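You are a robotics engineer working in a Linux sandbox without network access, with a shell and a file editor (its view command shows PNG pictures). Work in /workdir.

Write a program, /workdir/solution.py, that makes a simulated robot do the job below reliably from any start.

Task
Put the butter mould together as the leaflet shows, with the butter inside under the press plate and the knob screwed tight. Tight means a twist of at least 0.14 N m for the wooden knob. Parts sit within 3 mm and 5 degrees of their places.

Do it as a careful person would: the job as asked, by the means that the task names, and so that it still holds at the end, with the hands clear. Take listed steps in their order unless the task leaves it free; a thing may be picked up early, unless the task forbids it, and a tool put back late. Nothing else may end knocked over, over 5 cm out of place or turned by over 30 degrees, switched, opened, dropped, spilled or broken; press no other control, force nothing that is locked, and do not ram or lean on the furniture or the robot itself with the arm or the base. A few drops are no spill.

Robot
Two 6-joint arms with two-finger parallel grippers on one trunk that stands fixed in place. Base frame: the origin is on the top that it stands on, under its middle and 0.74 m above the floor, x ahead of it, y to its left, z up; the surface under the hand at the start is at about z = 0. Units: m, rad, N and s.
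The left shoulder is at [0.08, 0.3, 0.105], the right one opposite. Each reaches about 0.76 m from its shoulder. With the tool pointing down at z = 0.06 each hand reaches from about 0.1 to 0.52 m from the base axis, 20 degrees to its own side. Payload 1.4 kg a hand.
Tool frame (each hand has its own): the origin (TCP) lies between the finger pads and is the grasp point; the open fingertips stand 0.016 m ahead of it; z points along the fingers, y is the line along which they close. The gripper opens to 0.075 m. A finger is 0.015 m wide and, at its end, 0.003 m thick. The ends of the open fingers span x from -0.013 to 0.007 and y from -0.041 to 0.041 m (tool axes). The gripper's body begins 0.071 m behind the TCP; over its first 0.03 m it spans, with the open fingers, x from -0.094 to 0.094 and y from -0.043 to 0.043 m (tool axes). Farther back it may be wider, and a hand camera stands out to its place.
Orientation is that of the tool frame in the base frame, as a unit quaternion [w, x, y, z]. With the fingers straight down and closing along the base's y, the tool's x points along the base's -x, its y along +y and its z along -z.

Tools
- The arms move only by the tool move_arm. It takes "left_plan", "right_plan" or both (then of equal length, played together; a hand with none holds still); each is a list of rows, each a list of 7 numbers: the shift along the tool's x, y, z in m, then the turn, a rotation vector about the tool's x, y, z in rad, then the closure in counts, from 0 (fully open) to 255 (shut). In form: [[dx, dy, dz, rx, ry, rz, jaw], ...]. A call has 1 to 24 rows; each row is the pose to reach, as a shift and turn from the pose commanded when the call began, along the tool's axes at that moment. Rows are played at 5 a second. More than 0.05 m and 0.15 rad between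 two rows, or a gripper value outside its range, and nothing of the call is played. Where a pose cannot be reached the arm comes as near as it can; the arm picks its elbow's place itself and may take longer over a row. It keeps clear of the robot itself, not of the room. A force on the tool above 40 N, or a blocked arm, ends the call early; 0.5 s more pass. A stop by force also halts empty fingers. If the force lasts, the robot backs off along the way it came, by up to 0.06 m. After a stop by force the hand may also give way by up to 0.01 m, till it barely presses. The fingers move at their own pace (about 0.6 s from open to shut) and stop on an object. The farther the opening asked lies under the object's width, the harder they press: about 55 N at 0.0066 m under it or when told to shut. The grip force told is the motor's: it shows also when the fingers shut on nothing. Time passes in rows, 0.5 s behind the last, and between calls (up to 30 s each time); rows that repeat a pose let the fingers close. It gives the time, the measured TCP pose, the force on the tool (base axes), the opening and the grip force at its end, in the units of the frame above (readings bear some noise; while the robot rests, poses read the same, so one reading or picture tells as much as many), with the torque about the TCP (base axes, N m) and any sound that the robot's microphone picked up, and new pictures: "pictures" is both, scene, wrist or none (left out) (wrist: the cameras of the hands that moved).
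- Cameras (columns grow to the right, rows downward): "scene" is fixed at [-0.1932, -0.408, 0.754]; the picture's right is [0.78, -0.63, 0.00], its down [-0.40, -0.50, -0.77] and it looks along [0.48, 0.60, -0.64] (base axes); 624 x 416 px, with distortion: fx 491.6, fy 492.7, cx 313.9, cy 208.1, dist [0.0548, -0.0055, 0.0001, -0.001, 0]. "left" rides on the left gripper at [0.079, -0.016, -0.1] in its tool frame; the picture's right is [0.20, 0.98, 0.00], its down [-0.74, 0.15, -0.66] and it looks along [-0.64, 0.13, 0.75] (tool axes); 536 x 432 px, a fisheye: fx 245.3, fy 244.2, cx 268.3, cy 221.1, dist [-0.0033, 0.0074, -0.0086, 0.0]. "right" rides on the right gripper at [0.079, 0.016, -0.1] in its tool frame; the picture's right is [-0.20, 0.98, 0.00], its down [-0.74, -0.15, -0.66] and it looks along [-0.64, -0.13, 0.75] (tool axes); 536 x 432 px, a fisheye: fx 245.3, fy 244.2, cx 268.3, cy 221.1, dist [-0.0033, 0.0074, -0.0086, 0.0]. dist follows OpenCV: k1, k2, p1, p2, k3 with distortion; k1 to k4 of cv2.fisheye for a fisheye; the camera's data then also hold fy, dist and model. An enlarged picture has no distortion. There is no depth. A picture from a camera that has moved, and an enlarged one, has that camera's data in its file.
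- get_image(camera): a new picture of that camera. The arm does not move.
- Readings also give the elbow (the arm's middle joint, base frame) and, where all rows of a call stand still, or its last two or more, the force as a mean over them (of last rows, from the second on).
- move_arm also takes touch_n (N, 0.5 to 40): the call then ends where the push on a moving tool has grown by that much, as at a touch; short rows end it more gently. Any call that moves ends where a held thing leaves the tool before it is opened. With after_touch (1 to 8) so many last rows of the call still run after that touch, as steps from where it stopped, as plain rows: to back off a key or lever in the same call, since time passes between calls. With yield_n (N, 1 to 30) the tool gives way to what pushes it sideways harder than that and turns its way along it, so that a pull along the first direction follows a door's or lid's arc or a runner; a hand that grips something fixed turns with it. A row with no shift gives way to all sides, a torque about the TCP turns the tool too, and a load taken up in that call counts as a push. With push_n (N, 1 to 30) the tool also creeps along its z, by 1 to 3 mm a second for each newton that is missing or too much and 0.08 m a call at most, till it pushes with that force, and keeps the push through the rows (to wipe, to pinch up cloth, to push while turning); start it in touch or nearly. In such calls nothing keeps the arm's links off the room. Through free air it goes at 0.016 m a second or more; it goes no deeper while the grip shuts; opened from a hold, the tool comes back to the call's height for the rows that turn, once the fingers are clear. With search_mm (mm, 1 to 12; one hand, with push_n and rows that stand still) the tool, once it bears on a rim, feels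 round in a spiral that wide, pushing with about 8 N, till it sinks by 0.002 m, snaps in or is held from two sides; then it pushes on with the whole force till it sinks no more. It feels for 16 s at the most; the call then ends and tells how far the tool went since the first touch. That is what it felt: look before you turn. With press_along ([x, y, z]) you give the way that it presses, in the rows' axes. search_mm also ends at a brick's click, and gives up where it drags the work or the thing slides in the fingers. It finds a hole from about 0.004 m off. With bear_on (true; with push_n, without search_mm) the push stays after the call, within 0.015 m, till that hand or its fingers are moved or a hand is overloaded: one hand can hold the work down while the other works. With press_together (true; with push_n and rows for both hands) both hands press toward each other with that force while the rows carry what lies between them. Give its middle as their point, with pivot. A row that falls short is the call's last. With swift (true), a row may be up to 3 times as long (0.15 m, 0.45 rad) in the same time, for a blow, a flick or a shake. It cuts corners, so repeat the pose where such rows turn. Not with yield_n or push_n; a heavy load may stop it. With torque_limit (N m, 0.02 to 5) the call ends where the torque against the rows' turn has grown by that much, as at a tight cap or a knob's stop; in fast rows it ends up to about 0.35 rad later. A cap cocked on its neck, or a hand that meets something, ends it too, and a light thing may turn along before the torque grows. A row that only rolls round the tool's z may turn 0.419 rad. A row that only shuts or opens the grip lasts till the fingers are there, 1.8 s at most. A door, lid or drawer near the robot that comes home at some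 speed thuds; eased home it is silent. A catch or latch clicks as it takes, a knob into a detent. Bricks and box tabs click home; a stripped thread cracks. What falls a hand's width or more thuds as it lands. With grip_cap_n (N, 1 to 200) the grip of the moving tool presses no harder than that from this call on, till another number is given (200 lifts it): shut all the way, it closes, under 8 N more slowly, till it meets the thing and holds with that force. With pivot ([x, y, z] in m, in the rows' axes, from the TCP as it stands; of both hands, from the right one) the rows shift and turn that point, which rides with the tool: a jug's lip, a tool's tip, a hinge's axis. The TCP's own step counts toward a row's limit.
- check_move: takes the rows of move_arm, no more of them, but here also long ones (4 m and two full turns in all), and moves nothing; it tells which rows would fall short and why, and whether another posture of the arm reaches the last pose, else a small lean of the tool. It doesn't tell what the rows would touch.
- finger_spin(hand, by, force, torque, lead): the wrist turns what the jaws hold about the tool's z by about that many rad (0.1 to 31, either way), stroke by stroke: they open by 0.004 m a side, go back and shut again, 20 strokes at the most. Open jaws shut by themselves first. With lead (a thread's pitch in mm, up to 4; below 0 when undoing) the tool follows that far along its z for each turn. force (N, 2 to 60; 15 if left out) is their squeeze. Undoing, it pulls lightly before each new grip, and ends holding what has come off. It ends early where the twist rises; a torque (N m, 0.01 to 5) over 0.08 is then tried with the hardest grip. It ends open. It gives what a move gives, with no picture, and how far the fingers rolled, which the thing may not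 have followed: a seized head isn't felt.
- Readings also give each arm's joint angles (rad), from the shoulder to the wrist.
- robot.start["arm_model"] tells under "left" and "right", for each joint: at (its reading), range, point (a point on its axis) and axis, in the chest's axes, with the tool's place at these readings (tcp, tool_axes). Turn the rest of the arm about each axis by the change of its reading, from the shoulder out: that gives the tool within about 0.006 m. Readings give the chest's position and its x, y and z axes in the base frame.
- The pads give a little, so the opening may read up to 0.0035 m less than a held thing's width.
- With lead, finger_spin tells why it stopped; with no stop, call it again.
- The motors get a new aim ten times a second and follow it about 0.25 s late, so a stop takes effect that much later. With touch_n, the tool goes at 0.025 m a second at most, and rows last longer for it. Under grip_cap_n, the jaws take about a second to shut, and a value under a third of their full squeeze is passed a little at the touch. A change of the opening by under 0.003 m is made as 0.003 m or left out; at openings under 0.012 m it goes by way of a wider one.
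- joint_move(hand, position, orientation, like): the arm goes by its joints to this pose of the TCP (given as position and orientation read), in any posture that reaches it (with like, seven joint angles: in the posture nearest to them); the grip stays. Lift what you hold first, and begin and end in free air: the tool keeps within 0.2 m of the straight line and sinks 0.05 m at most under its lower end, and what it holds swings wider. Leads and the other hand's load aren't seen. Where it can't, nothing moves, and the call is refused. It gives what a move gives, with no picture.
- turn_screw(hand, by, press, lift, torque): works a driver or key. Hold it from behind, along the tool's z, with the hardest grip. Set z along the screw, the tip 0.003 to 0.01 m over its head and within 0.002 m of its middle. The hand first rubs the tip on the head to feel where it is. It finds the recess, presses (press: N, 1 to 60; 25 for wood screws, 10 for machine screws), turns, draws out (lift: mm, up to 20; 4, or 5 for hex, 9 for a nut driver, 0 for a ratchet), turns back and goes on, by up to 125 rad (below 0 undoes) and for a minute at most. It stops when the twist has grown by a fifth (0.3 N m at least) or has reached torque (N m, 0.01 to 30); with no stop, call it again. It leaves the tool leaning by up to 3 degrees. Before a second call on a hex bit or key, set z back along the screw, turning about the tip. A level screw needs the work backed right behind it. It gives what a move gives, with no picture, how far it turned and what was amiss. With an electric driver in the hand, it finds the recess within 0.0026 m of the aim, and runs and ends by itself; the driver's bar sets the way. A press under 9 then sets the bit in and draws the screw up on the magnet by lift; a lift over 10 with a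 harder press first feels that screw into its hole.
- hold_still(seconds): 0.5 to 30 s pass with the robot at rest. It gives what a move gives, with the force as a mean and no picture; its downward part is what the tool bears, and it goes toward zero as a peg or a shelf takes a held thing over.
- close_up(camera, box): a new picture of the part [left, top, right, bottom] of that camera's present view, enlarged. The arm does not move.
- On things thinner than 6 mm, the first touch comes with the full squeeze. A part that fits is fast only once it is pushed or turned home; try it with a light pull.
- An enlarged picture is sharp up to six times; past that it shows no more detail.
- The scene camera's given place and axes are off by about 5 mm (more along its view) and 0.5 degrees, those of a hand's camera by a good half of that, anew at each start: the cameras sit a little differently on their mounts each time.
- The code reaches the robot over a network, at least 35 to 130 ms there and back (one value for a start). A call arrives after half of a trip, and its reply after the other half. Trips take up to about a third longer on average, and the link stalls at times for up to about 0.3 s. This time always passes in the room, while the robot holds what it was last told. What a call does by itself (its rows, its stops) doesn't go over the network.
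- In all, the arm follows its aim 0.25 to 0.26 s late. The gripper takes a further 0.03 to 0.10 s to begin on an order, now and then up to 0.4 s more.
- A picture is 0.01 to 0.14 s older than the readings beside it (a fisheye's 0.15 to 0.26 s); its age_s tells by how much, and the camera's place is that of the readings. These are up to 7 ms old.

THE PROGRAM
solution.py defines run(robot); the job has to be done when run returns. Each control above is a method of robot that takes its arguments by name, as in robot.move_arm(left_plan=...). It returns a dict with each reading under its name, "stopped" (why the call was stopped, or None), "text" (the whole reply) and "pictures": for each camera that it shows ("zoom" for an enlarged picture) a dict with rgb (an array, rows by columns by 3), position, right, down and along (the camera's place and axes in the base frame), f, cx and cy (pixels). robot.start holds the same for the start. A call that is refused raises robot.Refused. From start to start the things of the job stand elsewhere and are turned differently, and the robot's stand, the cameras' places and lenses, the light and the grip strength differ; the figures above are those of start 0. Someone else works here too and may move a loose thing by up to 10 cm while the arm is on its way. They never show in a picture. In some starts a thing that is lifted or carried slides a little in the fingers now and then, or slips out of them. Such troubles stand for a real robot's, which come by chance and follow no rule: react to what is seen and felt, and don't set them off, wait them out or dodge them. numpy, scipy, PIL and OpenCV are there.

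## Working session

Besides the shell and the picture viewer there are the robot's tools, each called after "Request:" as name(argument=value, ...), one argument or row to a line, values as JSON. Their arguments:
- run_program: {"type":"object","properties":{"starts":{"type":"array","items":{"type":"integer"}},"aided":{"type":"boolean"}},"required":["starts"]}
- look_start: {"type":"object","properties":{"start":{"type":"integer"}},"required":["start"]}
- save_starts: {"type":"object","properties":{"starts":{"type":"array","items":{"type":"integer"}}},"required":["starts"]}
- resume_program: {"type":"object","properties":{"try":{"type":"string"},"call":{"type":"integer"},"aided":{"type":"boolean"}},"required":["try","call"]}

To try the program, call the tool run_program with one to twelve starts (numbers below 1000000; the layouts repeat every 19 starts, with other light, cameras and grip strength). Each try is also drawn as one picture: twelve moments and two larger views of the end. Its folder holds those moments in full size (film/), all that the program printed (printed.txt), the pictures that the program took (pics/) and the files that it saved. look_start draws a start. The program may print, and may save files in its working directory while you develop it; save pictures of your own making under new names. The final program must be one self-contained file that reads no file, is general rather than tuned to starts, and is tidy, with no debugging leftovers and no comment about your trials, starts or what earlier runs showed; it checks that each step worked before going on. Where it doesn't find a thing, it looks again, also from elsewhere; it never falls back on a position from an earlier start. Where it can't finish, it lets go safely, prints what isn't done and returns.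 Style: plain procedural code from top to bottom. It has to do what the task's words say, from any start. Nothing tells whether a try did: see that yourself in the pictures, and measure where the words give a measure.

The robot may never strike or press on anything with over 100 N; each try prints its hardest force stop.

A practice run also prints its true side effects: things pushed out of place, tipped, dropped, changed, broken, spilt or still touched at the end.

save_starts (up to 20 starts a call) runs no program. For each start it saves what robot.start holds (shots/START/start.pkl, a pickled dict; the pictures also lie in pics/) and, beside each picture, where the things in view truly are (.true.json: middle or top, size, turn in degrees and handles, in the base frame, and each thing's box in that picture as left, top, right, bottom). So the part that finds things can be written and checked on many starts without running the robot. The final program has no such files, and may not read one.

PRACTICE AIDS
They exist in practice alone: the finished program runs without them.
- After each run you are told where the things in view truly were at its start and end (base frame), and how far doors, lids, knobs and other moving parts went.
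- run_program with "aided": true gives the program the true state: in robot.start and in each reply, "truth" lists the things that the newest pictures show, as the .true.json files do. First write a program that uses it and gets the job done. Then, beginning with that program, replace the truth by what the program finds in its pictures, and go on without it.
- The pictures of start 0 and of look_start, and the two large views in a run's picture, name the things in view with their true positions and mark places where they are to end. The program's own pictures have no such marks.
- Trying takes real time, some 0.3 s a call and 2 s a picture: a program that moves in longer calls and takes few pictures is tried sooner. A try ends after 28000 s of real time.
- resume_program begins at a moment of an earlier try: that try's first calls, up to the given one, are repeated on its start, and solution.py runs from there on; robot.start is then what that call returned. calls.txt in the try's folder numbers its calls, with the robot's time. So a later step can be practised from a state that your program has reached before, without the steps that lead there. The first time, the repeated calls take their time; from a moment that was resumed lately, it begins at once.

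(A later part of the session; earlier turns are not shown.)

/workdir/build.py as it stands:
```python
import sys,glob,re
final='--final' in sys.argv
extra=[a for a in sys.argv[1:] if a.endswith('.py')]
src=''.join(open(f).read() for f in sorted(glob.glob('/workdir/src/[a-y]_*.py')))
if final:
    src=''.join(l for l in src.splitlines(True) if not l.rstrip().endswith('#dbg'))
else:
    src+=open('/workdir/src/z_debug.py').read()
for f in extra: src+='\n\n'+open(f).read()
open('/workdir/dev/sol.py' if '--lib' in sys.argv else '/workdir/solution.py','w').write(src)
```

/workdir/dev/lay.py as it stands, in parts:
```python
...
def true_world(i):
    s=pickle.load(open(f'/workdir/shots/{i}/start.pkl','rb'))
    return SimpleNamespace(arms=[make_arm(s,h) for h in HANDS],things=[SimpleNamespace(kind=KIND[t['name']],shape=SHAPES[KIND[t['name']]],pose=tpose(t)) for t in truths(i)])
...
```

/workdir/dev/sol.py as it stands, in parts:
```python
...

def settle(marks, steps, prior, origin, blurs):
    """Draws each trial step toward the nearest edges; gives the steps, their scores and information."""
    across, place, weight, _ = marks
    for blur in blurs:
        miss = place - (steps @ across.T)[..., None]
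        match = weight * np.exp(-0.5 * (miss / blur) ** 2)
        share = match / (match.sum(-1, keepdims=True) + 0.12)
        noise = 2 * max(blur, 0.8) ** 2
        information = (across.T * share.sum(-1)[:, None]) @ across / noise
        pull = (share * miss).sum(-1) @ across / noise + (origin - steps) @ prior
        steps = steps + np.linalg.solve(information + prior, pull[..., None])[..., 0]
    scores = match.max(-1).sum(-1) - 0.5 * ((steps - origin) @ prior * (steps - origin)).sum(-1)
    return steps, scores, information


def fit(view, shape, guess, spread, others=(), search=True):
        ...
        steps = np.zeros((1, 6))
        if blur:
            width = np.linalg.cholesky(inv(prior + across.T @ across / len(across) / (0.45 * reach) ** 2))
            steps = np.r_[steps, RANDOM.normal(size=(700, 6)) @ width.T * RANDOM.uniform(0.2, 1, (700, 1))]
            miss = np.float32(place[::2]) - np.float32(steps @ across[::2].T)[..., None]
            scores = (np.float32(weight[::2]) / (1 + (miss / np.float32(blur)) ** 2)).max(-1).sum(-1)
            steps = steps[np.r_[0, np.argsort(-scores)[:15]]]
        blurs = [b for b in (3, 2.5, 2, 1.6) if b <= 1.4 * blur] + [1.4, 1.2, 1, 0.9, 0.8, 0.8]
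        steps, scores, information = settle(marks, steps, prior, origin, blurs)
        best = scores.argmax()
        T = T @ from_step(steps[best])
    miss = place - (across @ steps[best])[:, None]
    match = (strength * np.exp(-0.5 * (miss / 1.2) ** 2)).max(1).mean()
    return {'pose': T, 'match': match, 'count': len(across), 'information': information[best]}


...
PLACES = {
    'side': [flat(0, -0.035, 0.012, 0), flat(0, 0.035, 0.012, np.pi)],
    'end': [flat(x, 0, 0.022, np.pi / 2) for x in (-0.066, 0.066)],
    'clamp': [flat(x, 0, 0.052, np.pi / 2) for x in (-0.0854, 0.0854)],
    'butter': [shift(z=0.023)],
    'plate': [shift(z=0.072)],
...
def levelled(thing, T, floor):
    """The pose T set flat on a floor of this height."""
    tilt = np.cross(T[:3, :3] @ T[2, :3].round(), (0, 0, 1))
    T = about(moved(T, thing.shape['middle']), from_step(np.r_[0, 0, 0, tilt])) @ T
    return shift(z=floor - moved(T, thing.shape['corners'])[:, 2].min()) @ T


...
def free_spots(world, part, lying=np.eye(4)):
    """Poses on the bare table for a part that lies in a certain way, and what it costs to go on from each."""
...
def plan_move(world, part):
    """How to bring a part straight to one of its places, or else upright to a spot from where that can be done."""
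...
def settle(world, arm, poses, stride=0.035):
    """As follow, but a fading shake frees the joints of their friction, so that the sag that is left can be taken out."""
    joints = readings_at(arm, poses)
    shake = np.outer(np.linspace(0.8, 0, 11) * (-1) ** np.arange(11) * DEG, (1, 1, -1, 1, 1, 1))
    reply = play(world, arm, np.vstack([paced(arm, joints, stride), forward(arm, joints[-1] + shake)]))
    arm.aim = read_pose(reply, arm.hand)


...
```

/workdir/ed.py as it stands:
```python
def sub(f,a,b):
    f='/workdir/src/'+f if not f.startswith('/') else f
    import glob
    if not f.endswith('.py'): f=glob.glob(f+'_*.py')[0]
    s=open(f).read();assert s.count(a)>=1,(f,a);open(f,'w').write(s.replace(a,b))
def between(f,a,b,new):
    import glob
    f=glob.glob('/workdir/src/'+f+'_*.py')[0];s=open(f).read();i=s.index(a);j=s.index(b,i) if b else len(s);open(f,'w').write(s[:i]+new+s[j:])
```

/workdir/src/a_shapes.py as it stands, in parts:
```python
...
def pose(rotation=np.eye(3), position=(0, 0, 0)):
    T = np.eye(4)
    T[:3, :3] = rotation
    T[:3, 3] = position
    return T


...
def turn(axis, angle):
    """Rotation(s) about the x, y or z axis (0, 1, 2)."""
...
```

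```bash
cd /workdir; cat src/g_task.py src/z_debug.py dev/x_stats.py dev/t_survey.py dev/lay.py; ls dev
```

```text
# ---------------------------------------------------------------- picking up

def in_plane(T):
    """The share of a small step in the tool frame that a part can make between the fingers."""
    return from_step(to_step(T) * (1, 0, 1, 0, 1, 0))


def take(world, arm, part, grasp):
    """Brings the open fingers round a part by sight, and shuts them on it."""
    arm.opening = grasp.opening
    settle(world, arm, way_to(arm, part.pose @ grasp.hover))
    for attempt in range(3):
        view = close_view(world, arm, part)
        if part.on:
            refit(world, view, part.on)
        if not refit(world, view, part):
            raise lose(part)
        if not attempt and turned_otherwise(world, view, part):
            raise Trouble(f'the {part.kind} lies another way round')
        if np.linalg.norm((part.pose @ grasp.hover - hand_pose(arm))[:3, 3]) < 0.004:
            break
        settle(world, arm, part.pose @ grasp.hover, 0.008)
    way = sweep(part.pose, grasp)
    feel(world, arm, way)
    if refit(world, close_view(world, arm, part), part):
        if abs((inv(part.pose @ grasp.pose) @ hand_pose(arm))[1, 3]) > 0.0015:
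            feel(world, arm, part.pose @ grasp.pose)
        grip = in_plane(inv(hand_pose(arm)) @ part.pose @ grasp.pose) @ inv(grasp.pose)
        set_fingers(world, arm, 0, grip_cap_n=5 if part.kind == 'butter' else 200)
        print('  width', arm.width)  #dbg
        if abs(arm.width - grasp.width) < 0.005:
            arm.holds, arm.grasp, arm.grip = part, grasp, grip
            part.on = part.floor = None
            return
        set_fingers(world, arm, grasp.opening)
    feel(world, arm, way[::-1])
    raise Trouble(f'the fingers missed the {part.kind}')


def see_load(world, arm):
    """Measures how the part sits in the hand, where it may have slid; gives the view."""
    part = arm.holds
    view = look(world, arm)
    hand = hand_pose(arm)
    guess = hand @ in_plane(arm.grip @ arm.grasp.pose) @ inv(arm.grasp.pose)
    points = moved(guess, part.shape['point'])
    reach = moved(arm.grip, part.shape['point'])[:, 0]
    enlarge(world, view, points[reach > reach.max() - 0.02])
    enlarge(world, view, points[reach > 0], 220)
    across = abs(arm.grip[1, :3]) > 0.7
    doubt = spread(np.where(across, 0.5, 3), np.where(across, 3, 0.3))
    keep('load', view, part.kind, guess, standing(world, part))  #dbg
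    slides = [np.zeros(6)] + [spread((x, 0, z), (0, tilt, 0)) for x, z, tilt in
                              ((8, 0, 0), (-8, 0, 0), (0, 8, 0), (0, 0, 8), (0, 0, -8))]
    fits = [fit(view, part.shape, hand @ from_step(slide) @ inv(hand) @ guess, doubt, standing(world, part)) for slide in slides]
    found = fits[np.argmax([found['match'] + 0.04 * (k == 0) for k, found in enumerate(fits)])]
    print('  load %.2f' % found['match'], '' if found is fits[0] else 'SLID(%.2f)' % fits[0]['match'], mmdeg(inv(hand) @ found['pose'] @ arm.grasp.pose), end='')  #dbg
    relocate(world, part, found['pose'])
    return view


def let_go(world, arm, room):
    """Opens the fingers by this much and draws them off the part."""
    arm.holds = None
    set_fingers(world, arm, min(OPEN, arm.width + room))
    away = (hand_pose(arm) @ inv(arm.grasp.pose))[:3, :3] @ (arm.grasp.hover - arm.grasp.pose)[:3, 3]
    feel(world, arm, [lifted(arm, shift(*share * away) @ hand_pose(arm), 0) for share in np.linspace(0.15, 1.1, 7)])


def hand_over(world, plan):
    """Holds the part out, and lets the other hand take it from the top."""
    giver, part = plan.arm, plan.arm.holds
    follow(world, giver, way_to(giver, plan.meeting @ inv(giver.grip)))
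    see_load(world, giver)
    settle(world, giver, plan.meeting @ inv(giver.grip), 0.008)
    take(world, partner(world, giver), part, plan.second)
    let_go(world, giver, 0.02)
    rest(world, giver)


# ---------------------------------------------------------------- putting down

def see_work(world, arm, place):
    """Measures the held part and the mould in one view; gives the part's pose against its place."""
    view = see_load(world, arm)
    if not refit(world, view, world.mould):
        raise lose(world.mould)
    off = inv(world.mould.pose @ place) @ arm.holds.pose
    print(' off', mmdeg(off), true_height(world, arm.holds, place))  #dbg
    keep('work', view, arm.holds.kind, world.mould.shape, world.mould.pose, place, arm.holds.pose, world.robot.truth)  #dbg
    snap(view, [(arm.holds.shape, arm.holds.pose), (world.mould.shape, world.mould.pose)], 'work_' + arm.holds.kind)  #dbg
    return off


def line_up(world, arm, place, start):
    """Brings the held part to the start of its way in, by sight."""
    corners = arm.holds.shape['corners']
    for attempt in range(3):
        settle(world, arm, world.mould.pose @ place @ start @ inv(arm.grip), 0.005)
        if abs(moved(see_work(world, arm, place), corners) - moved(start, corners)).max() < 0.004:
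            return


def proud(part, off):
    """How high (mm) the highest corner of a part stands over its place."""
    corners = part.shape['corners']
    return (moved(off, corners) - corners)[:, 2].max() / MM


def sinking(top, bottom):
    """The poses, row by row, of a part that is lowered in its guides with a slight shake."""
    rows = np.arange(1, 19)
    return flat(0.7 * MM * np.sin(rows * np.pi / 2), MM * np.sin(rows * np.pi / 3), np.interp(rows, (0, 15), (top, bottom)), 0)


def insert(world, arm, place):
    """Feels the held part into its place, and lets go of it."""
    part = arm.holds
    way = entry(part, arm.grasp.pose)
    found_way, bottom, _ = HEIGHTS[part.kind]
    follow(world, arm, way_to(arm, shift(z=0.005) @ world.mould.pose @ place @ way[0] @ inv(arm.grip)))
    see_work(world, arm, place)
    for aside in (0, 0, 1, -1, 1.5, -1.5):
        line_up(world, arm, place, way[0])
        feel(world, arm, world.mould.pose @ place @ shift(y=aside * MM) @ way @ inv(arm.grip))
        off = see_work(world, arm, place)
        print('TRIAL', part.kind, proud(part, off) < found_way, '%.1f' % proud(part, off), mmdeg(off), true_height(world, part, place))  #dbg
        if proud(part, off) < found_way:
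            if way[-1, 2, 3] > (bottom + 1) * MM:
                feel(world, arm, world.mould.pose @ place @ sinking(way[-1, 2, 3], bottom * MM) @ inv(arm.grip))
            let_go(world, arm, 0.006 if part.kind == 'clamp' else 0.01)
            part.pose, part.on = shift(z=0.008 * (part.kind == 'knob')) @ world.mould.pose @ place, world.mould
            return
        follow(world, arm, shift(z=max(way[0, 2, 3] + 0.002 - off[2, 3], 0)) @ hand_pose(arm), 0.005)
    raise Trouble(f'the {part.kind} does not go into its place')


def set_down(world, arm):
    """Stands the held part on a free spot, or lays it there if it is not held for that."""
    part, grasp = arm.holds, arm.grasp
    rest(world, partner(world, arm))
    held_side_up = max(QUARTER_TURNS, key=lambda R: R[2] @ (grasp.hover - grasp.pose)[:, 3])
    for lying in (np.eye(4), levelled(part, held_side_up, 0)):
        spots, onward = free_spots(world, part, lying)
        index = cheapest(effort(world, spots, [grasp])[HANDS.index(arm.hand), 0] + onward,
                         lambda k: has_room(world, part, spots[k], grasp, grasp.opening))
        if index:
            spot = spots[index]
            follow(world, arm, way_to(arm, shift(z=0.02) @ spot @ inv(arm.grip)))
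            see_load(world, arm)
            settle(world, arm, shift(z=0.012) @ spot @ inv(arm.grip), 0.005)
            feel(world, arm, straight(shift(z=0.012), shift(z=-0.004), 9) @ spot @ inv(arm.grip))
            let_go(world, arm, 0.014)
            part.pose, part.floor = righted(part, levelled(part, spot, 0)), 0.0
            print('\nSET DOWN', part.kind, spot[:3, 3] * 1e3, true_near(world, part, spot))  #dbg
            return
    raise Trouble(f'there is no room to set the {part.kind} down')


def bring(world, part):
    """Takes a part to one of its places, or else into the hand that is to stand it up elsewhere."""
    plan = plan_move(world, part)
    arm = plan.arm
    print('pick', part.kind, arm.hand, 'pitch %.1f' % np.arccos(-(part.pose @ plan.grasp.pose)[2, 2]), 'width', plan.grasp.width, 'handover' if plan.second else 'relay' if plan.place is None else '')  #dbg
    rest(world, partner(world, arm))
    take(world, arm, part, plan.grasp)
    follow(world, arm, lifted(arm, hand_pose(arm), 0.02), 0.005)
    if plan.second:
        hand_over(world, plan)
    if plan.place is not None:
        insert(world, arm, plan.place)


def inspect(world, arm, part, place):
    """Measures a part that lies at its place; gives its pose against that place."""
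    view = close_view(world, arm, part)
    enlarge(world, view, part.pose[:3, 3], 250)
    part.on, part.floor = world.mould, None
    if not refit(world, view, world.mould):
        raise lose(world.mould)
    found = fit(view, part.shape, part.pose, spread((2, 1.5, 3), (1, 2, 0.7)), standing(world, part))
    off = inv(world.mould.pose @ place) @ found['pose']
    print('\nINSPECT', part.kind, '%.2f' % found['match'], found['count'], '%.1f' % proud(part, off), mmdeg(off), true_height(world, part, place))  #dbg
    keep('insp', view, part.kind, world.mould.shape, world.mould.pose, place, part.pose, world.robot.truth)  #dbg
    snap(view, [(part.shape, found['pose']), (world.mould.shape, world.mould.pose)], 'insp_' + part.kind)  #dbg
    if found['match'] < 0.28:
        raise lose(part)
    part.pose = found['pose']
    return off


# ---------------------------------------------------------------- screwing the knob on

PITCH = 0.00125
TWIST = 0.3  # N m: well over what counts as tight, and well under what turns the mould on the table
STEP = 0.13


def longest_stroke(world, knob):
    """The arm, and the hand's poses against the knob, that turn it clockwise by the most at a time."""
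    best = (0, None, None)
    grasps = [grasp for grasp in usual_grasps(knob) if grasp.pose[1, 1] > 0.999]
    for arm, grasp in itertools.product(world.arms, grasps):
        poses = turn(2, -np.arange(0, 4 * np.pi, STEP)) @ grasp.pose
        room = slack(arm, flat(*knob.pose[:2, 3], world.mould.pose[2, 3] + 0.102, 0) @ poses)
        for fine, run in itertools.groupby(range(len(poses)), lambda i: room[i] > 0.05):
            run = list(run)[:25]
            worth = fine * len(run) * (1 - 0.5 * np.arccos(-grasp.pose[2, 2]))
            if worth > best[0]:
                best = (worth, arm, poses[run])
    if best[0] < 4:
        raise Trouble('neither hand can turn the knob')
    return best[1:]


def screw(world, knob, place):
    """Turns the knob down its stud, stroke by stroke, till it is tight."""
    arm, stroke = longest_stroke(world, knob)
    print('stroke', arm.hand, len(stroke), np.arccos(-stroke[0, 2, 2]))  #dbg
    rest(world, partner(world, arm))
    arm.opening = 0.05
    at, stops = len(stroke) // 2, 0
    settle(world, arm, way_to(arm, lifted(arm, flat(*knob.pose[:3, 3], 0) @ stroke[at], 0.04)))
    height = inspect(world, arm, knob, place)[2, 3]
    seat = flat(*knob.pose[:2, 3], (world.mould.pose @ place)[2, 3], 0)
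    follow(world, arm, shift(z=height) @ seat @ stroke[at], 0.008)
    for _ in range(round(110 / (STEP * len(stroke)))):
        poses = shift(z=height) @ seat @ stroke
        follow(world, arm, poses[at::-1])
        set_fingers(world, arm, 0, grip_cap_n=35)
        if abs(arm.width - 0.031) > 0.005:
            set_fingers(world, arm, 0.05)
            break
        if stops:
            poses = np.vstack([between(arm, a, b, 0.045) for a, b in zip(poses[:6], poses[1:])])
        reply = play(world, arm, forward(arm, readings_at(arm, shift(z=-0.002) @ poses[1:])), torque_limit=TWIST)
        at = np.argmin(abs(joints_at(arm, seat @ stroke)[:, 5] - arm.joints[5]))
        set_fingers(world, arm, 0.05)
        height = max(0, height - at * STEP / (2 * np.pi) * PITCH)
        stops = stops + 1 if 'torque' in (reply['stopped'] or '') else 0
        print('  turned', at, stops, '%.1f' % (height / MM), reply[arm.hand + '_ft_torque'])  #dbg
        if stops == 2:
            break
    follow(world, arm, [lifted(arm, hand_pose(arm), rise) for rise in (0.015, 0.03, 0.04)], 0.006)
    knob.pose = shift(z=height) @ seat
    if proud(knob, inspect(world, arm, knob, place)) > 3 or stops < 2:
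        raise Trouble('the knob is not tight')


# ---------------------------------------------------------------- the job

def accept(world, part):
    """If a part lies at one of its places, checks it from near, and makes it a piece of the mould if it is home."""
    places, corners = turns_of(world, part.kind), part.shape['corners']
    gaps = np.linalg.norm(moved(world.mould.pose @ places, corners) - moved(part.pose, corners), axis=-1).max(1)
    if gaps.min() > 0.015:
        return False
    place = places[gaps.argmin()]
    arm = min(world.arms, key=lambda arm: np.linalg.norm((hand_pose(arm) - part.pose)[:3, 3]))
    if np.linalg.norm((hand_pose(arm) - part.pose)[:2, 3]) > 0.03 or not part.on:
        vantages = [SimpleNamespace(pose=g.hover, hover=shift(z=0.03) @ g.hover) for g in usual_grasps(part)]
        costs = effort(world, shift(z=0.03 * (part.kind == 'butter')) @ part.pose, vantages)[..., 0]
        a, g = np.unravel_index(costs.argmin(), costs.shape)
        arm = world.arms[a]
        rest(world, partner(world, arm))
        follow(world, arm, way_to(arm, shift(z=0.03 * (part.kind == 'butter')) @ part.pose @ vantages[g].pose))
    off = inspect(world, arm, part, place)
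    if proud(part, off) > HEIGHTS[part.kind][2] or np.hypot(*off[:2, 3]) > 0.007:
        return False
    if part.kind == 'knob':
        screw(world, part, place)
    if part.kind == 'plate':
        world.places['knob'] = [shift(*(place @ off)[:2, 3]) @ PLACES['knob'][0]]
    world.things = [thing for thing in world.things if thing is not part]
    world.places[part.kind] = [T for T in world.places[part.kind] if np.linalg.norm((T - place)[:3, 3]) > 0.01]
    world.mould.shape = combined([(world.mould.shape, np.eye(4)), (part.shape, place @ shift(*off[:2, 3]))])
    return True


def next_step(world, kind):
    """Does the next thing that it takes to get a part of this kind into the mould."""
    part = next(thing for thing in world.things if thing.kind == kind)
    holders = [arm for arm in world.arms if arm.holds]
    if world.mould.lost:
        seek(world, world.mould)
    elif holders:
        set_down(world, holders[0])
    elif part.lost:
        seek(world, part)
    elif not accept(world, part):
        bring(world, part)


def assemble(world):
    """Puts the parts in, in the leaflet's order; gives up on a part after too many tries."""
    for kind in PLACES:
        while world.places[kind]:
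            left, world.troubles = len(world.places[kind]), 0
            checkpoint(world, kind + str(left), quiet=True)  #dbg
            for step in itertools.count():
                if len(world.places[kind]) < left:
                    break
                if world.troubles > 10 or step > 40:
                    raise Trouble(f'the {kind} could not be put in')
                try:
                    next_step(world, kind)
                except Trouble as trouble:
                    print(f'Trying again, as {trouble}.')
                    world.troubles += 1
                    checkpoint(world, 'trouble%d' % world.robot.n, quiet=True)  #dbg
                    if world.troubles > LIMIT[0]: raise  #dbg


def begin(robot):
    world = SimpleNamespace(robot=robot, arms=[make_arm(robot.start, hand) for hand in HANDS], things=[],
                            places=dict(PLACES), troubles=0)
    survey(world)
    take_stock(world)
    return world


def overlay(view, items, k=0, scale=1.0):
    pic=view['pictures'][k];im=cv2.resize(pic['rgb'],None,fx=scale,fy=scale,interpolation=cv2.INTER_CUBIC)
    for n,(shape,T) in enumerate(items):
        eye=moved(inv(T),view['camera'][:3,3])-shape['point'];f1=(eye*shape['face1']).sum(1)>0;f2=(eye*shape['face2']).sum(1)>0
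        ok=np.where(shape['smooth'],f1!=f2,f1|f2);ok[1::2]&=shape['smooth'][1::2]
        X=moved(T,shape['point']+1e-4*(shape['face1']+shape['face2']))[ok];X=moved(T,shape['point'])[ok][unhidden(view,X,items)]
        X=moved(inv(view['camera']),X);X=X[X[:,2]>.01]
        for u,v in (project(pic,X)+.5)*scale-.5:
            if abs(u)<5000 and abs(v)<5000: cv2.circle(im,(int(u*16),int(v*16)),9,[(0,255,0),(0,255,255),(255,0,255)][n%3],-1,cv2.LINE_AA,4)
    return im


np.set_printoptions(suppress=True,linewidth=200,precision=1)
SHOT=[0]
def snap(view,items,name):
    SHOT[0]+=1
    ims=[cv2.copyMakeBorder(overlay(view,items,k),0,536-p['rgb'].shape[0],0,0,0) for k,p in enumerate(view['pictures'])]
    cv2.imwrite('v%03d_%s.jpg'%(SHOT[0],name),np.hstack(ims)[...,::-1],[1,92])
def mmdeg(T): return to_step(T)/spread(1,1)
import pickle,sys,time,copy
KEEP=[False]
def bare(view):
    return dict(view,pictures=[{k:v for k,v in p.items() if k not in('tints','light','materials')} for p in view['pictures']])
def keep(name,view,*rest):
    if KEEP[0]: pickle.dump((bare(view),*rest),open('k%03d_%s.pkl'%(SHOT[0]+1,name),'wb'))
class Counted:
    def __init__(s,robot,n=0): s.r=robot;s.n=n;s.truth={};s.alltruth=[];s.last=robot.start
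    def __getattr__(s,k):
        f=getattr(s.r,k)
        if not callable(f) or isinstance(f,type): return f
        def g(*a,**kw):
            s.n+=1;r=f(*a,**kw);s.last=r
            if r.get('truth'): s.truth=r['truth'];s.alltruth=(s.alltruth+[r['truth']])[-16:]
            if r.get('stopped') or 'heard' in r['text'].lower() or 'sound' in r['text'].lower(): print('   [call %d %s: %s | %s]'%(s.n,k,r.get('stopped'),[l for l in r['text'].splitlines() if 'heard' in l.lower() or 'sound' in l.lower()]))
            return r
        return g
def checkpoint(world,name,*more,quiet=False):
    r=world.robot;world.robot=None
    for a in world.arms: a.lens={k:v for k,v in a.lens.items() if k not in('tints','light','materials')}
    pickle.dump((r.n,world,*more),open(name+'.pkl','wb'));world.robot=r
    print('CHECKPOINT',name,r.n,file=sys.stdout if quiet else sys.__stdout__)
def restore(robot,path):
    n,world,*more=pickle.load(open('/workdir/runs/'+path+'.pkl','rb'));world.robot=Counted(robot,n)
    return (world,*more)
def true_height(world,part,place):
    P=world.mould.pose@place;z=place[2,3]
    return [('true %.0f'%((t['foot_top_z'][0]-z)*1e3),t.get('tilt')) for t in world.robot.truth if part.kind in t['name'] and 'holder' not in t['name'] and 'dish' not in t['name'] and np.linalg.norm(t['centre'][:2]-P[:2,3])<.025]
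def logged(f):
    def run(robot):
        out=sys.stdout;sys.stdout=open('full.txt','w',buffering=1)
        try: f(robot)
        finally: sys.stdout.close();sys.stdout=out
    return run
LIMIT=[4]
def true_near(world,thing,T):
    c=moved(T,thing.shape['middle']);k={'base':'mould base'}.get(thing.kind,thing.kind)
    L=[t for t in world.robot.truth if k in t['name'] and 'holder' not in t['name'] and 'dish' not in t['name']]
    if not L: return None
    t=min(L,key=lambda t:np.linalg.norm(t['centre']-c));return 'err',(c-t['centre'])*1e3,'tilt',t.get('tilt'),'vs %.0f'%np.degrees(np.arccos(np.clip(T[2,2],-1,1)))
def keep_seek(world,views,thing,area,T):
    SHOT[0]+=1
    ims=[overlay(v,[(thing.shape,T)]) for v in views[:4]]
    cv2.imwrite('v%03d_seek_%s.jpg'%(SHOT[0],thing.kind),np.vstack([np.hstack(ims[:2]),np.hstack(ims[2:])])[...,::-1],[1,92])
    r=world.robot;world.robot=None
    pickle.dump((world,[bare(v) for v in views],thing,area,T,getattr(r,'alltruth',None)),open('k%03d_seek.pkl'%SHOT[0],'wb'));world.robot=r
@logged
def run(robot):
    KEEP[0]=True
    world=begin(Counted(robot))
    print([t.kind for t in world.things if t.lost],'lost')
    try:
        assemble(world)
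        for arm in world.arms: rest(world,arm)
        print('DONE',file=sys.__stdout__)
    except Trouble as e:
        print('FAIL',e,file=sys.__stdout__);print('FAIL',e)
from lay import *
import resource,time,sol
for i in map(int,sys.argv[1:]):
    w,views=load_survey(i)
    own={a.hand:[v for v in views if v['arm'] is a] for a in w.arms}
    sol.look_round=lambda world,st:own[st[0][0].hand];sol.rest=lambda *a:0
    t=time.time();survey(w)
    print(i,'%.0fs %.0fMB'%(time.time()-t,resource.getrusage(0).ru_maxrss/1e3),*[(t.kind,err(t,i) if not t.lost else 'LOST') for t in w.things])
    take_stock(w);w.places=dict(PLACES);w.troubles=0
    for k in PLACES:
        t=time.time();p=plan_move(w,next(t for t in w.things if t.kind==k));print(k,p.arm.hand,p.place is not None,'%.1fs'%(time.time()-t),end='; ')
    print()
from sol import *
import pickle,sys,os,json
KIND={'mould base':'base','side holder':'side holder','end holder':'end holder','mould clamp':'clamp','butter block':'butter','press plate':'plate','wooden knob':'knob','mould side':'side','mould end':'end','butter dish':'dish'}
def tpose(t):
    k=KIND[t['name']];return flat(t['centre'][0],t['centre'][1],t['centre'][2]-t['size'][2]/2,(t['yaw']+(90 if k in('end','clamp','end holder') else 0))*DEG)
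def truths(i,both=True):
    T=[]
    for j in ((i%19,i%19+19) if both else (i,)):
      for c in ('scene','left','right'):
        for t in json.load(open(f'/workdir/shots/{j}/pics/000_{c}.true.json'))['things']:
            if t['name'] in KIND and not any(u['name']==t['name'] and np.linalg.norm(np.subtract(u['centre'],t['centre']))<.03 for u in T): T.append(t)
    return T
SHAPES.setdefault('dish',joined_boxes([(-80,80,-50,50,0,4)],'white'))
def true_world(i):
    s=pickle.load(open(f'/workdir/shots/{i}/start.pkl','rb'))
    return SimpleNamespace(arms=[make_arm(s,h) for h in HANDS],things=[SimpleNamespace(kind=KIND[t['name']],shape=SHAPES[KIND[t['name']]],pose=tpose(t)) for t in truths(i)])
def load_survey(i):
    import glob
    s,V,sc=pickle.load(open(sorted(glob.glob(f'/workdir/runs/*_start{i}/log.pkl'))[-1],'rb'))
    w=SimpleNamespace(arms=[make_arm(s,h) for h in HANDS],things=[]);A=dict(zip(HANDS,w.arms))
    views=[posed({'pictures':[p],'arm':A[h],'joints':q,'screens':[(hand_shape(.075),None)]}) for h,q,p in V]
    for a in w.arms:
        own=[v for v in views if v['arm'] is a];a.table=table_tint(own);a.tips=find_finger_tips(a,own);a.lens=own[0]['pictures'][0]
    return w,views
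def err(thing,i):
    k={'sides':'side holder','ends':'end holder'}.get(thing.kind,thing.kind)
    T=min((tpose(t) for t in truths(i) if KIND[t['name']]==k),key=lambda T:np.linalg.norm(T[:2,3]-thing.pose[:2,3]))
    return np.r_[(thing.pose-T)[:2,3]*1e3,((yaw_of(thing.pose)-yaw_of(T))/DEG+90)%180-90 if k!='knob' else 0]
__pycache__
cal0.pkl
cal1.pkl
cal2.pkl
cal3.pkl
cal4.pkl
cal5.pkl
cal6.pkl
cal7.pkl
cal8.pkl
cal9.pkl
colours.pkl
fit17.pkl
fit7.pkl
fit8.pkl
k0.py
kin.pkl
lay.py
mont.py
o1.txt
o2.txt
sol.py
t1.py
t10.py
t11.py
t12.py
t13.py
t14.py
t15.py
t16.py
t17.py
t2.py
t3.py
t4.py
t5.py
t6.py
t7.py
t8.py
t9.py
t_disc.py
t_fric.py
t_mem.py
t_rad.py
t_rad2.py
t_rad3.py
t_reach.py
t_survey.py
t_worn.py
v0.py
v1.py
v2.py
x_collect.py
x_fric.py
x_knob.py
x_knob2.py
x_knob3.py
x_side.py
x_stats.py
x_trials.py
```

```bash
cd /workdir; python3 - <<'E'
from ed import *
sub('b','def settle(marks','def converge(marks'); sub('b','= settle(marks','= converge(marks')
E
cat > dev/lint.py <<'E'
import ast,sys,collections,builtins
src=open(sys.argv[1]).read();t=ast.parse(src)
top=collections.Counter()
for n in t.body:
    if isinstance(n,(ast.FunctionDef,ast.ClassDef)): top[n.name]+=1
    elif isinstance(n,(ast.Import,ast.ImportFrom)):
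        for a in n.names: top[(a.asname or a.name)]+=1
    else:
        for m in ast.walk(n):
            if isinstance(m,ast.Name) and isinstance(m.ctx,ast.Store): top[m.id]+=1
print('dups',[k for k,v in top.items() if v>1])
funcs={n.name for n in t.body if isinstance(n,ast.FunctionDef)}
used=collections.Counter(m.id for m in ast.walk(t) if isinstance(m,ast.Name) and isinstance(m.ctx,ast.Load))
print('unused',[k for k in top if not used[k]])
for n in t.body:
    if isinstance(n,ast.FunctionDef):
        loc={m.id for m in ast.walk(n) if isinstance(m,ast.Name) and isinstance(m.ctx,ast.Store)}|{m.arg for m in ast.walk(n) if isinstance(m,ast.arg)}|{m.name for m in ast.walk(n) if isinstance(m,(ast.FunctionDef,ast.ExceptHandler)) and m is not n}
        if loc&funcs: print('shadow',n.name,loc&funcs)
        ld={m.id for m in ast.walk(n) if isinstance(m,ast.Name) and isinstance(m.ctx,ast.Load)}
        un=[k for k in ld if k not in loc and k not in top and not hasattr(builtins,k)]
        if un: print('undefined',n.name,un)
        un=[k for k in loc if k and k not in ld and k!='_']
        if un: print('unused local',n.name,un)
print('long',[i+1 for i,l in enumerate(src.splitlines()) if len(l)>130][:40])
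E
python3 build.py --lib; python3 build.py dev/x_stats.py; python3 dev/lint.py dev/sol.py; cd dev; python3 t_survey.py 0 3
```

```text
dups ['x']
unused ['assemble', 'time', 'copy', 'restore', 'logged']
shadow joined_boxes {'begin', 'filled'}
shadow materials {'spread'}
shadow edge_marks {'keep'}
shadow fit {'spread', 'search'}
shadow find {'rest'}
unused local plan_move ['a']
unused local first_sightings ['x']
unused local line_up ['attempt']
shadow keep {'rest'}
long [1446, 1516, 1553, 1572, 1719, 1744, 1757, 1769, 1775]
0 73s 318MB ('base', array([2.1, 0.4, 0.1])) ('sides', array([ 3.6,  0.9, -0.7])) ('ends', array([4. , 1.7, 0.2])) ('butter', array([-0.4,  0.2, -0.6])) ('knob', array([-0.7,  1.9,  0. ])) ('plate', array([-0.3, -0.3, -0.4])) ('clamp', array([ 1.1,  1.7, -0.7])) ('clamp', array([-0.6, -1.6, -0.3]))
side left True 0.1s; end left True 0.0s; clamp left True 0.1s; butter left True 0.1s; plate right False 0.2s; knob left True 1.3s; 
3 62s 322MB ('base', array([-0.2, -0.5, -0.5])) ('sides', array([-0.4,  0.4, -0.1])) ('ends', array([ 0. , -1.2, -0.1])) ('butter', array([-3.2, -1.1, -0.1])) ('knob', array([-1. , -1.5,  0. ])) ('plate', array([-1.8, -0.3, -0.5])) ('clamp', array([-1.7, -1. , -0.5])) ('clamp', array([-1.2, -0. ,  0.1]))
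side left True 0.0s; end left True 0.0s; clamp left True 0.1s; butter left True 0.1s; plate left True 0.2s; knob left True 0.5s; 
```

```bash
cd /workdir/dev; cat > t_meet.py <<'E'
from lay import *
import time
def world_of(i):
    w=true_world(i)
    for t in w.things: t.lost=False;t.on=None;t.floor=0
    w.mould=next(t for t in w.things if t.kind=='base');w.places=dict(PLACES);w.troubles=0
    w.extent=[t.pose[:2,3] for t in w.things]+[a.points[0,:2] for a in w.arms]
    return w
if __name__=='__main__':
  for i in map(int,sys.argv[1:]):
    w=world_of(i)
    for kind in PLACES:
        part=next(t for t in w.things if t.kind==kind);P0=part.pose
        rests={'side':[turn(0,np.pi/2),turn(0,-np.pi/2),turn(0,np.pi)],'end':[turn(0,np.pi/2),turn(1,np.pi/2)],'clamp':[turn(0,np.pi/2),turn(0,np.pi)],'butter':[turn(1,np.pi/2)],'plate':[turn(0,np.pi/2),turn(0,np.pi)],'knob':[turn(0,np.pi/2),turn(0,np.pi)]}[kind]
        for R in rests:
            spots,_=free_spots(w,part,levelled(part,R,0))
            res=[]
            for T in spots[:3]:
                part.pose=T;t=time.time()
                try:
                    p=plan_move(w,part);res.append(('meet' if p.second else 'relay' if p.place is None else 'direct',p.arm.hand[0],'%.0fs'%(time.time()-t)))
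                except Trouble as e: res.append((str(e),T[:2,3].round(2).tolist()))
            print(i,kind,R[2,:3].round(),len(spots),res,flush=True)
        part.pose=P0
E
timeout 560 python3 t_meet.py 1
```

```text
1 side [0. 1. 0.] 84 [('meet', 'l', '2s'), ('meet', 'r', '2s'), ('meet', 'r', '2s')]
1 side [ 0. -1.  0.] 89 [('meet', 'r', '2s'), ('meet', 'r', '2s'), ('meet', 'l', '2s')]
1 side [ 0.  0. -1.] 366 [('meet', 'r', '1s'), ('meet', 'r', '1s'), ('meet', 'r', '2s')]
1 end [0. 1. 0.] 500 [('relay', 'r', '1s'), ('meet', 'l', '2s'), ('meet', 'r', '2s')]
1 end [-1.  0.  0.] 500 [('relay', 'r', '1s'), ('meet', 'l', '2s'), ('meet', 'l', '2s')]
1 clamp [0. 1. 0.] 500 [('meet', 'r', '3s'), ('meet', 'l', '3s'), ('meet', 'r', '3s')]
1 clamp [ 0.  0. -1.] 500 [('meet', 'r', '3s'), ('meet', 'r', '3s'), ('meet', 'r', '2s')]
1 butter [-1.  0.  0.] 500 [('direct', 'r', '0s'), ('meet', 'l', '1s'), ('relay', 'l', '1s')]
1 plate [0. 1. 0.] 500 [('meet', 'r', '1s'), ('meet', 'r', '1s'), ('meet', 'r', '1s')]
1 plate [ 0.  0. -1.] 500 [('meet', 'r', '1s'), ('meet', 'r', '1s'), ('meet', 'r', '1s')]
1 knob [0. 1. 0.] 500 [('direct', 'r', '0s'), ('meet', 'l', '3s'), ('meet', 'l', '3s')]
1 knob [ 0.  0. -1.] 500 [('meet', 'l', '4s'), ('meet', 'r', '3s'), ('meet', 'l', '3s')]
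```

Request:
run_program(
  starts=[0,3,5,7],
  aided=true,
)

```text
start 0: the program ran to its end; ended at 303 s after 159 calls; force stops 0; side effects: none; picture: runs/022_start0/film.png
truly, at the start (base frame, m): mould base middle [0.387, 0.336, 0.011], turned 26.0 degrees; mould side middle [0.215, 0.617, 0.045], turned 66.0 degrees; mould end middle [0.447, 0.556, 0.04], turned -102.0 degrees; mould clamp middle [0.165, 0.265, 0.02], turned -169.0 degrees; mould side middle [0.269, 0.592, 0.045], turned 66.0 degrees; mould end middle [0.435, 0.497, 0.04], turned -102.0 degrees; mould clamp middle [0.536, -0.099, 0.02], turned -16.0 degrees; butter block middle [0.44, 0.036, 0.029], turned -90.0 degrees; press plate middle [0.373, -0.167, 0.016], turned 59.0 degrees; wooden knob middle [0.139, -0.062, 0.019], turned -21.0 degrees; leaflet middle [0.644, 0.272, 0.133], turned -88.0 degrees; end holder middle [0.441, 0.526, 0.012], turned -102.0 degrees; butter dish middle [0.44, 0.036, 0.005], turned -90.0 degrees; side holder middle [0.242, 0.605, 0.012], turned -114.0 degrees
truly, at the end (base frame, m): mould base middle [0.387, 0.336, 0.011], turned 26.0 degrees; mould side middle [0.371, 0.367, 0.047], turned -154.0 degrees; mould end middle [0.441, 0.551, 0.04], turned -98.0 degrees; mould clamp middle [0.165, 0.265, 0.02], turned -169.0 degrees; mould side middle [0.403, 0.304, 0.047], turned 26.0 degrees; mould end middle [0.432, 0.494, 0.04], turned -98.0 degrees; mould clamp middle [0.536, -0.099, 0.02], turned -16.0 degrees; butter block middle [0.44, 0.036, 0.029], turned -90.0 degrees; press plate middle [0.373, -0.167, 0.016], turned 59.0 degrees; wooden knob middle [0.139, -0.062, 0.019], turned -21.0 degrees; end holder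 middle [0.438, 0.524, 0.012], turned -98.0 degrees; side holder middle [0.242, 0.605, 0.012], turned -114.0 degrees; leaflet middle [0.652, 0.265, 0.133], turned -89.0 degrees; scrubbing brush middle [0.71, 0.773, 0.042], turned -96.0 degrees
FAIL the end is not where it was

start 3: the program ran to its end; ended at 421 s after 240 calls; force stops 0; side effects: none; picture: runs/022_start3/film.png
truly, at the start (base frame, m): mould base middle [0.348, 0.376, 0.011], turned 175.0 degrees; mould side middle [0.262, 0.634, 0.045], turned 76.0 degrees; mould end middle [0.504, 0.566, 0.04], turned -100.0 degrees; mould clamp middle [0.347, 0.233, 0.02], turned 22.0 degrees; mould side middle [0.32, 0.62, 0.045], turned 76.0 degrees; mould end middle [0.494, 0.507, 0.04], turned -100.0 degrees; mould clamp middle [0.259, 0.198, 0.02], turned -132.0 degrees; butter block middle [0.401, 0.013, 0.029], turned -78.0 degrees; press plate middle [0.178, 0.024, 0.016], turned -8.0 degrees; wooden knob middle [0.512, 0.278, 0.019], turned -9.0 degrees; leaflet middle [0.657, 0.238, 0.133], turned -88.0 degrees; end holder middle [0.499, 0.537, 0.012], turned -100.0 degrees; butter dish middle [0.401, 0.013, 0.005], turned -78.0 degrees; side holder middle [0.291, 0.627, 0.012], turned -104.0 degrees
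truly, at the end (base frame, m): mould base middle [0.348, 0.376, 0.011], turned 175.0 degrees; mould side middle [0.351, 0.41, 0.047], turned 175.0 degrees; mould end middle [0.282, 0.381, 0.052], turned -5.0 degrees; mould clamp middle [0.263, 0.383, 0.072], turned 175.0 degrees; mould side middle [0.345, 0.341, 0.047], turned -5.0 degrees; mould end middle [0.414, 0.369, 0.052], turned -6.0 degrees; mould clamp middle [0.259, 0.198, 0.02], turned -132.0 degrees; butter block middle [0.401, 0.013, 0.029], turned -78.0 degrees; press plate middle [0.178, 0.024, 0.016], turned -8.0 degrees; wooden knob middle [0.512, 0.278, 0.019], turned -9.0 degrees; side holder middle [0.291, 0.627, 0.012], turned -104.0 degrees; end holder middle [0.499, 0.537, 0.012], turned -100.0 degrees; leaflet middle [0.657, 0.238, 0.133], turned -88.0 degrees; butter dish middle [0.401, 0.013, 0.005], turned -78.0 degrees
FAIL neither hand can get at the clamp

start 5: the program ran to its end; ended at 431 s after 251 calls; force stops 0; side effects: none; picture: runs/022_start5/film.png
truly, at the start (base frame, m): mould base middle [0.277, 0.307, 0.011], turned -157.0 degrees; mould side middle [0.193, 0.583, 0.045], turned 116.0 degrees; mould end middle [0.402, 0.558, 0.04], turned -55.0 degrees; mould clamp middle [0.164, 0.116, 0.02], turned 78.0 degrees; mould side middle [0.247, 0.609, 0.045], turned 116.0 degrees; mould end middle [0.436, 0.509, 0.04], turned -55.0 degrees; mould clamp middle [0.315, 0.109, 0.02], turned 128.0 degrees; butter block middle [0.45, 0.036, 0.029], turned -91.0 degrees; press plate middle [0.139, -0.089, 0.016], turned 15.0 degrees; wooden knob middle [0.324, -0.098, 0.019], turned 43.0 degrees; leaflet middle [0.639, 0.325, 0.133], turned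 -93.0 degrees; end holder middle [0.419, 0.534, 0.012], turned -55.0 degrees; butter dish middle [0.45, 0.036, 0.005], turned -91.0 degrees; side holder middle [0.22, 0.596, 0.012], turned -64.0 degrees
truly, at the end (base frame, m): mould base middle [0.276, 0.307, 0.011], turned -157.0 degrees; mould side middle [0.263, 0.339, 0.047], turned -157.0 degrees; mould end middle [0.215, 0.282, 0.052], turned -157.0 degrees; mould clamp middle [0.355, 0.34, 0.072], turned 23.0 degrees; mould side middle [0.289, 0.275, 0.047], turned 23.0 degrees; mould end middle [0.337, 0.333, 0.052], turned -157.0 degrees; mould clamp middle [0.197, 0.275, 0.072], turned 23.0 degrees; butter block middle [0.276, 0.306, 0.047], turned 22.0 degrees; press plate middle [0.139, -0.089, 0.016], turned 15.0 degrees; wooden knob middle [0.324, -0.098, 0.019], turned 43.0 degrees; end holder middle [0.419, 0.534, 0.012], turned -55.0 degrees; side holder middle [0.22, 0.595, 0.012], turned -64.0 degrees; butter dish middle [0.45, 0.036, 0.005], turned -91.0 degrees; leaflet middle [0.639, 0.325, 0.133], turned -93.0 degrees
solution.py:1553: RuntimeWarning: invalid value encountered in arccos
  print('pick', part.kind, arm.hand, 'pitch %.1f' % np.arccos(-(part.pose @ plan.grasp.pose)[2, 2]), 'width', plan.grasp.width, 'handover' if plan.second else 'relay' if plan.place is None else '')  #dbg
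FAIL neither hand can get at the butter

start 7: the program ran to its end; ended at 984 s after 516 calls; force stops 0; side effects: bm end is still touched; picture: runs/022_start7/film.png
truly, at the start (base frame, m): mould base middle [0.356, 0.331, 0.011], turned 3.0 degrees; mould side middle [0.227, 0.528, 0.045], turned 117.0 degrees; mould end middle [0.449, 0.529, 0.04], turned -58.0 degrees; mould clamp middle [0.337, -0.133, 0.02], turned -51.0 degrees; mould side middle [0.281, 0.556, 0.045], turned 117.0 degrees; mould end middle [0.48, 0.478, 0.04], turned -58.0 degrees; mould clamp middle [0.327, 0.171, 0.02], turned -86.0 degrees; butter block middle [0.472, 0.057, 0.029], turned -85.0 degrees; press plate middle [0.327, -0.014, 0.016], turned -16.0 degrees; wooden knob middle [0.342, 0.063, 0.019], turned -174.0 degrees; side holder middle [0.254, 0.542, 0.012], turned -63.0 degrees; end holder middle [0.465, 0.503, 0.012], turned -58.0 degrees; butter dish middle [0.472, 0.057, 0.005], turned -85.0 degrees
truly, at the end (base frame, m): mould base middle [0.356, 0.331, 0.011], turned 3.0 degrees; mould side middle [0.358, 0.296, 0.047], turned 3.0 degrees; mould end middle [0.157, 0.004, 0.046], turned -87.0 degrees; mould clamp middle [0.337, -0.133, 0.02], turned -51.0 degrees; mould side middle [0.354, 0.365, 0.047], turned -177.0 degrees; mould end middle [0.29, 0.327, 0.052], turned 3.0 degrees; mould clamp middle [0.327, 0.171, 0.02], turned -86.0 degrees; butter block middle [0.472, 0.057, 0.029], turned -85.0 degrees; press plate middle [0.327, -0.014, 0.016], turned -16.0 degrees; wooden knob middle [0.342, 0.063, 0.019], turned -174.0 degrees; side holder middle [0.254, 0.542, 0.012], turned -63.0 degrees; end holder middle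 [0.465, 0.503, 0.012], turned -58.0 degrees; butter dish middle [0.472, 0.057, 0.005], turned -85.0 degrees
FAIL the end could not be put in
```

```bash
cd /workdir/runs; cat 022_start0/full.txt | cut -c1-220; ls 022_start0 | tr '\n' ' '
```

```text
[] lost
CHECKPOINT side2 35
pick side left pitch 0.0 width 0.014 
  refit side holder 0.48 216 [ 1.   0.3  0.8  0.3 -0.5 -0.1]
  refit side 0.69 218 [ 0.  -0.3  0.5 -0.4  0.  -0. ]
  alike ['0.69', '0.48', '0.60', '0.55']
  refit side 0.67 251 [ 0.7 -0.5 -0.3 -0.  -0.1 -0.1]
  width 0.0135
  load 0.53  [-0.6  1.  -0.2  0.1 -0.2  0.1] mould 0.67 off [ 2.3  2.8 27.2 -0.3 -3.1  0.1] [('true 23', 3)]
  load 0.51  [-0.5  1.1  0.   0.2 -0.1  0.1] mould 0.65 off [ 2.7 -0.8 21.6 -0.2 -3.8 -0.2] [('true 16', 4)]
  load 0.52  [-0.6  1.1 -0.2  0.3 -0.3  0.1] mould 0.62 off [-0.4 -0.4 -0.8  0.2 -0.4 -0.3] [('true 0', 1)]
TRIAL side True -0.0 [-0.4 -0.4 -0.8  0.2 -0.4 -0.3] [('true 0', 1)]
 mould 0.72
INSPECT side 0.61 251 0.8 [ 0.5 -1.  -0.7 -1.2 -0.8 -0.3] [('true 0', 0)]
CHECKPOINT side1 62
pick side left pitch 0.0 width 0.014 relay
  refit side holder 0.65 564 [ 0.6  0.   0.7  0.2 -0.2  0. ]
  refit side 0.64 259 [ 0.1 -0.2 -0.3 -0.6 -0.2 -0. ]
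  alike ['0.64', '0.48', '0.59', '0.54']
  refit side 0.62 262 [-0.1 -0.3 -0.3  0.1  0.5 -0.2]
  width 0.0135
  load 0.52  [1.5 1.1 0.2 0.7 0.5 0.1]
SET DOWN side [224.7 119.1   0. ] ('err', array([ 1.7, -0.9,  0. ]), 'tilt', 0, 'vs 0')
pick side left pitch 0.0 width 0.014 
  refit side 0.65 372 [ 1.9 -0.3 -0.1  0.3  0.4  0.3]
  alike ['0.65', '0.56', '0.62', '0.60']
  refit side 0.55 373 [ 0.3 -1.  -0.8  0.  -0.1  0.2]
  width 0.0135
  load 0.55  [-0.6  1.3  0.2  0.4  0.1  0.2] mould 0.68 off [-3.3  2.3 26.  -0.4  2.4 -0.9] [('true 21', 3)]
  load 0.55  [-0.6  0.8 -0.7  0.3  0.   0.4] mould 0.69 off [-4.6 -0.6 20.6 -0.2  3.8  0. ] [('true 13', 4)]
  load 0.48  [-0.7  1.1 -0.2  0.3  0.4  0.2] mould 0.60 off [ 0.3  0.2 -0.3  0.4 -0.   0. ] [('true 0', 1)]
TRIAL side True -0.2 [ 0.3  0.2 -0.3  0.4 -0.   0. ] [('true 0', 1)]
 mould 0.68
INSPECT side 0.61 275 0.4 [-0.   0.2  0.1 -0.3 -0.2 -0.1] [('true 0', 0)]
CHECKPOINT end2 111
pick end left pitch 0.1 width 0.012 
  refit end holder 0.64 260 [-1.5 -1.3  2.5 -0.2 -0.4 -0. ]
  refit end 0.38 189 [-0.8 -0.2 -2.2  0.3 -0.  -0.3]
  alike ['0.38', '0.38']
  refit end holder 0.59 300 [ 1.3 -0.   0.7  0.7  0.4 -0. ]
  refit end 0.39 168 [ 0.2  0.1  1.7 -0.6 -0.4  0.2]
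  refit end holder 0.62 307 [ 2.  -0.9  0.3 -0.  -0.1  0.3]
  refit end 0.43 165 [-0.3 -0.2 -0.3 -0.   0.1 -0.1]
  refit end 0.13 148 [ 1.   0.  -3.2 -0.1  0.4  0.3]
Trying again, as the fingers missed the end.
CHECKPOINT trouble125 125
pick end left pitch 0.1 width 0.012 
  refit end holder 0.33 270 [ 3.   4.8 -1.9 -0.4 -0.1  2.7]
  refit end 0.18 133 [-0.3  8.1  0.2  0.7  0.9  0. ]
Trying again, as the end is not where it was.
CHECKPOINT trouble128 128
  search ['0.24', '0.24', '0.23', '0.27', '0.21', '0.28', '0.15', '0.29', '0.49']
SEEK end 0.49 [443.1 556.8  12.1] [ 0.  -0.2  1. ] ('err', array([1.3, 2. , 1.7]), 'tilt', 9, 'vs 9')
pick end left pitch 0.2 width 0.012 
  refit end 0.51 184 [ 1.   1.2 -3.3  1.  -0.7 -0.2]
  alike ['0.51', '0.42']
  refit end 0.25 181 [-0.7  0.1 -2.1 -0.3  0.6  1.1]
Trying again, as the end is not where it was.
CHECKPOINT trouble144 144
  search ['0.52', '0.51', '0.49', '0.50', '0.50', '0.32', '0.29', '0.29', '0.51']
SEEK end 0.52 [449.3 559.7   7.9] [-0.  -0.1  1. ] ('err', array([ 7.3,  2.9, -2.2]), 'tilt', 0, 'vs 4')
pick end left pitch 0.1 width 0.012 
  refit end 0.28 177 [-4.1 -3.6 13.5  1.   0.   0.5]
  alike ['0.29', '0.33']
Trying again, as the end lies another way round.
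CHECKPOINT trouble155 155
pick end left pitch 0.1 width 0.06 handover
  refit end 0.14 163 [ 0.7  0.5  0.4 -1.3 -1.4 -0.5]
Trying again, as the end is not where it was.
CHECKPOINT trouble159 159
FAIL the end is not where it was
calls.txt end2.pkl film film.png full.txt k001_refit.pkl k002_refit.pkl k003_refit.pkl k004_load.pkl k004_work.pkl k005_load.pkl k005_work.pkl k006_load.pkl k006_work.pkl k007_insp.pkl k008_refit.pkl k009_refit.pkl k010_refit.pkl k011_load.pkl k011_refit.pkl k012_refit.pkl k013_load.pkl k013_work.pkl k014_load.pkl k014_work.pkl k015_load.pkl k015_work.pkl k016_insp.pkl k017_refit.pkl k018_refit.pkl k019_refit.pkl k020_refit.pkl k021_refit.pkl k022_refit.pkl k023_refit.pkl k024_refit.pkl k025_refit.pkl k026_seek.pkl k027_refit.pkl k028_refit.pkl k029_seek.pkl k030_refit.pkl k031_refit.pkl pics printed.txt side1.pkl side2.pkl solution.py survey.pkl trouble125.pkl trouble128.pkl trouble144.pkl trouble155.pkl trouble159.pkl v001_refit_side .jpg v002_refit_side.jpg v003_refit_side.jpg v004_work_side.jpg v005_work_side.jpg v006_work_side.jpg v007_insp_side.jpg v008_refit_side .jpg v009_refit_side.jpg v010_refit_side.jpg v011_refit_side.jpg v012_refit_side.jpg v013_work_side.jpg v014_work_side.jpg v015_work_side.jpg v016_insp_side.jpg v017_refit_end h.jpg v018_refit_end.jpg v019_refit_end h.jpg v020_refit_end.jpg v021_refit_end h.jpg v022_refit_end.jpg v023_refit_end.jpg v024_refit_end h.jpg v025_refit_end.jpg v026_seek_end.jpg v027_refit_end.jpg v028_refit_end.jpg v029_seek_end.jpg v030_refit_end.jpg v031_refit_end.jpg 
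```

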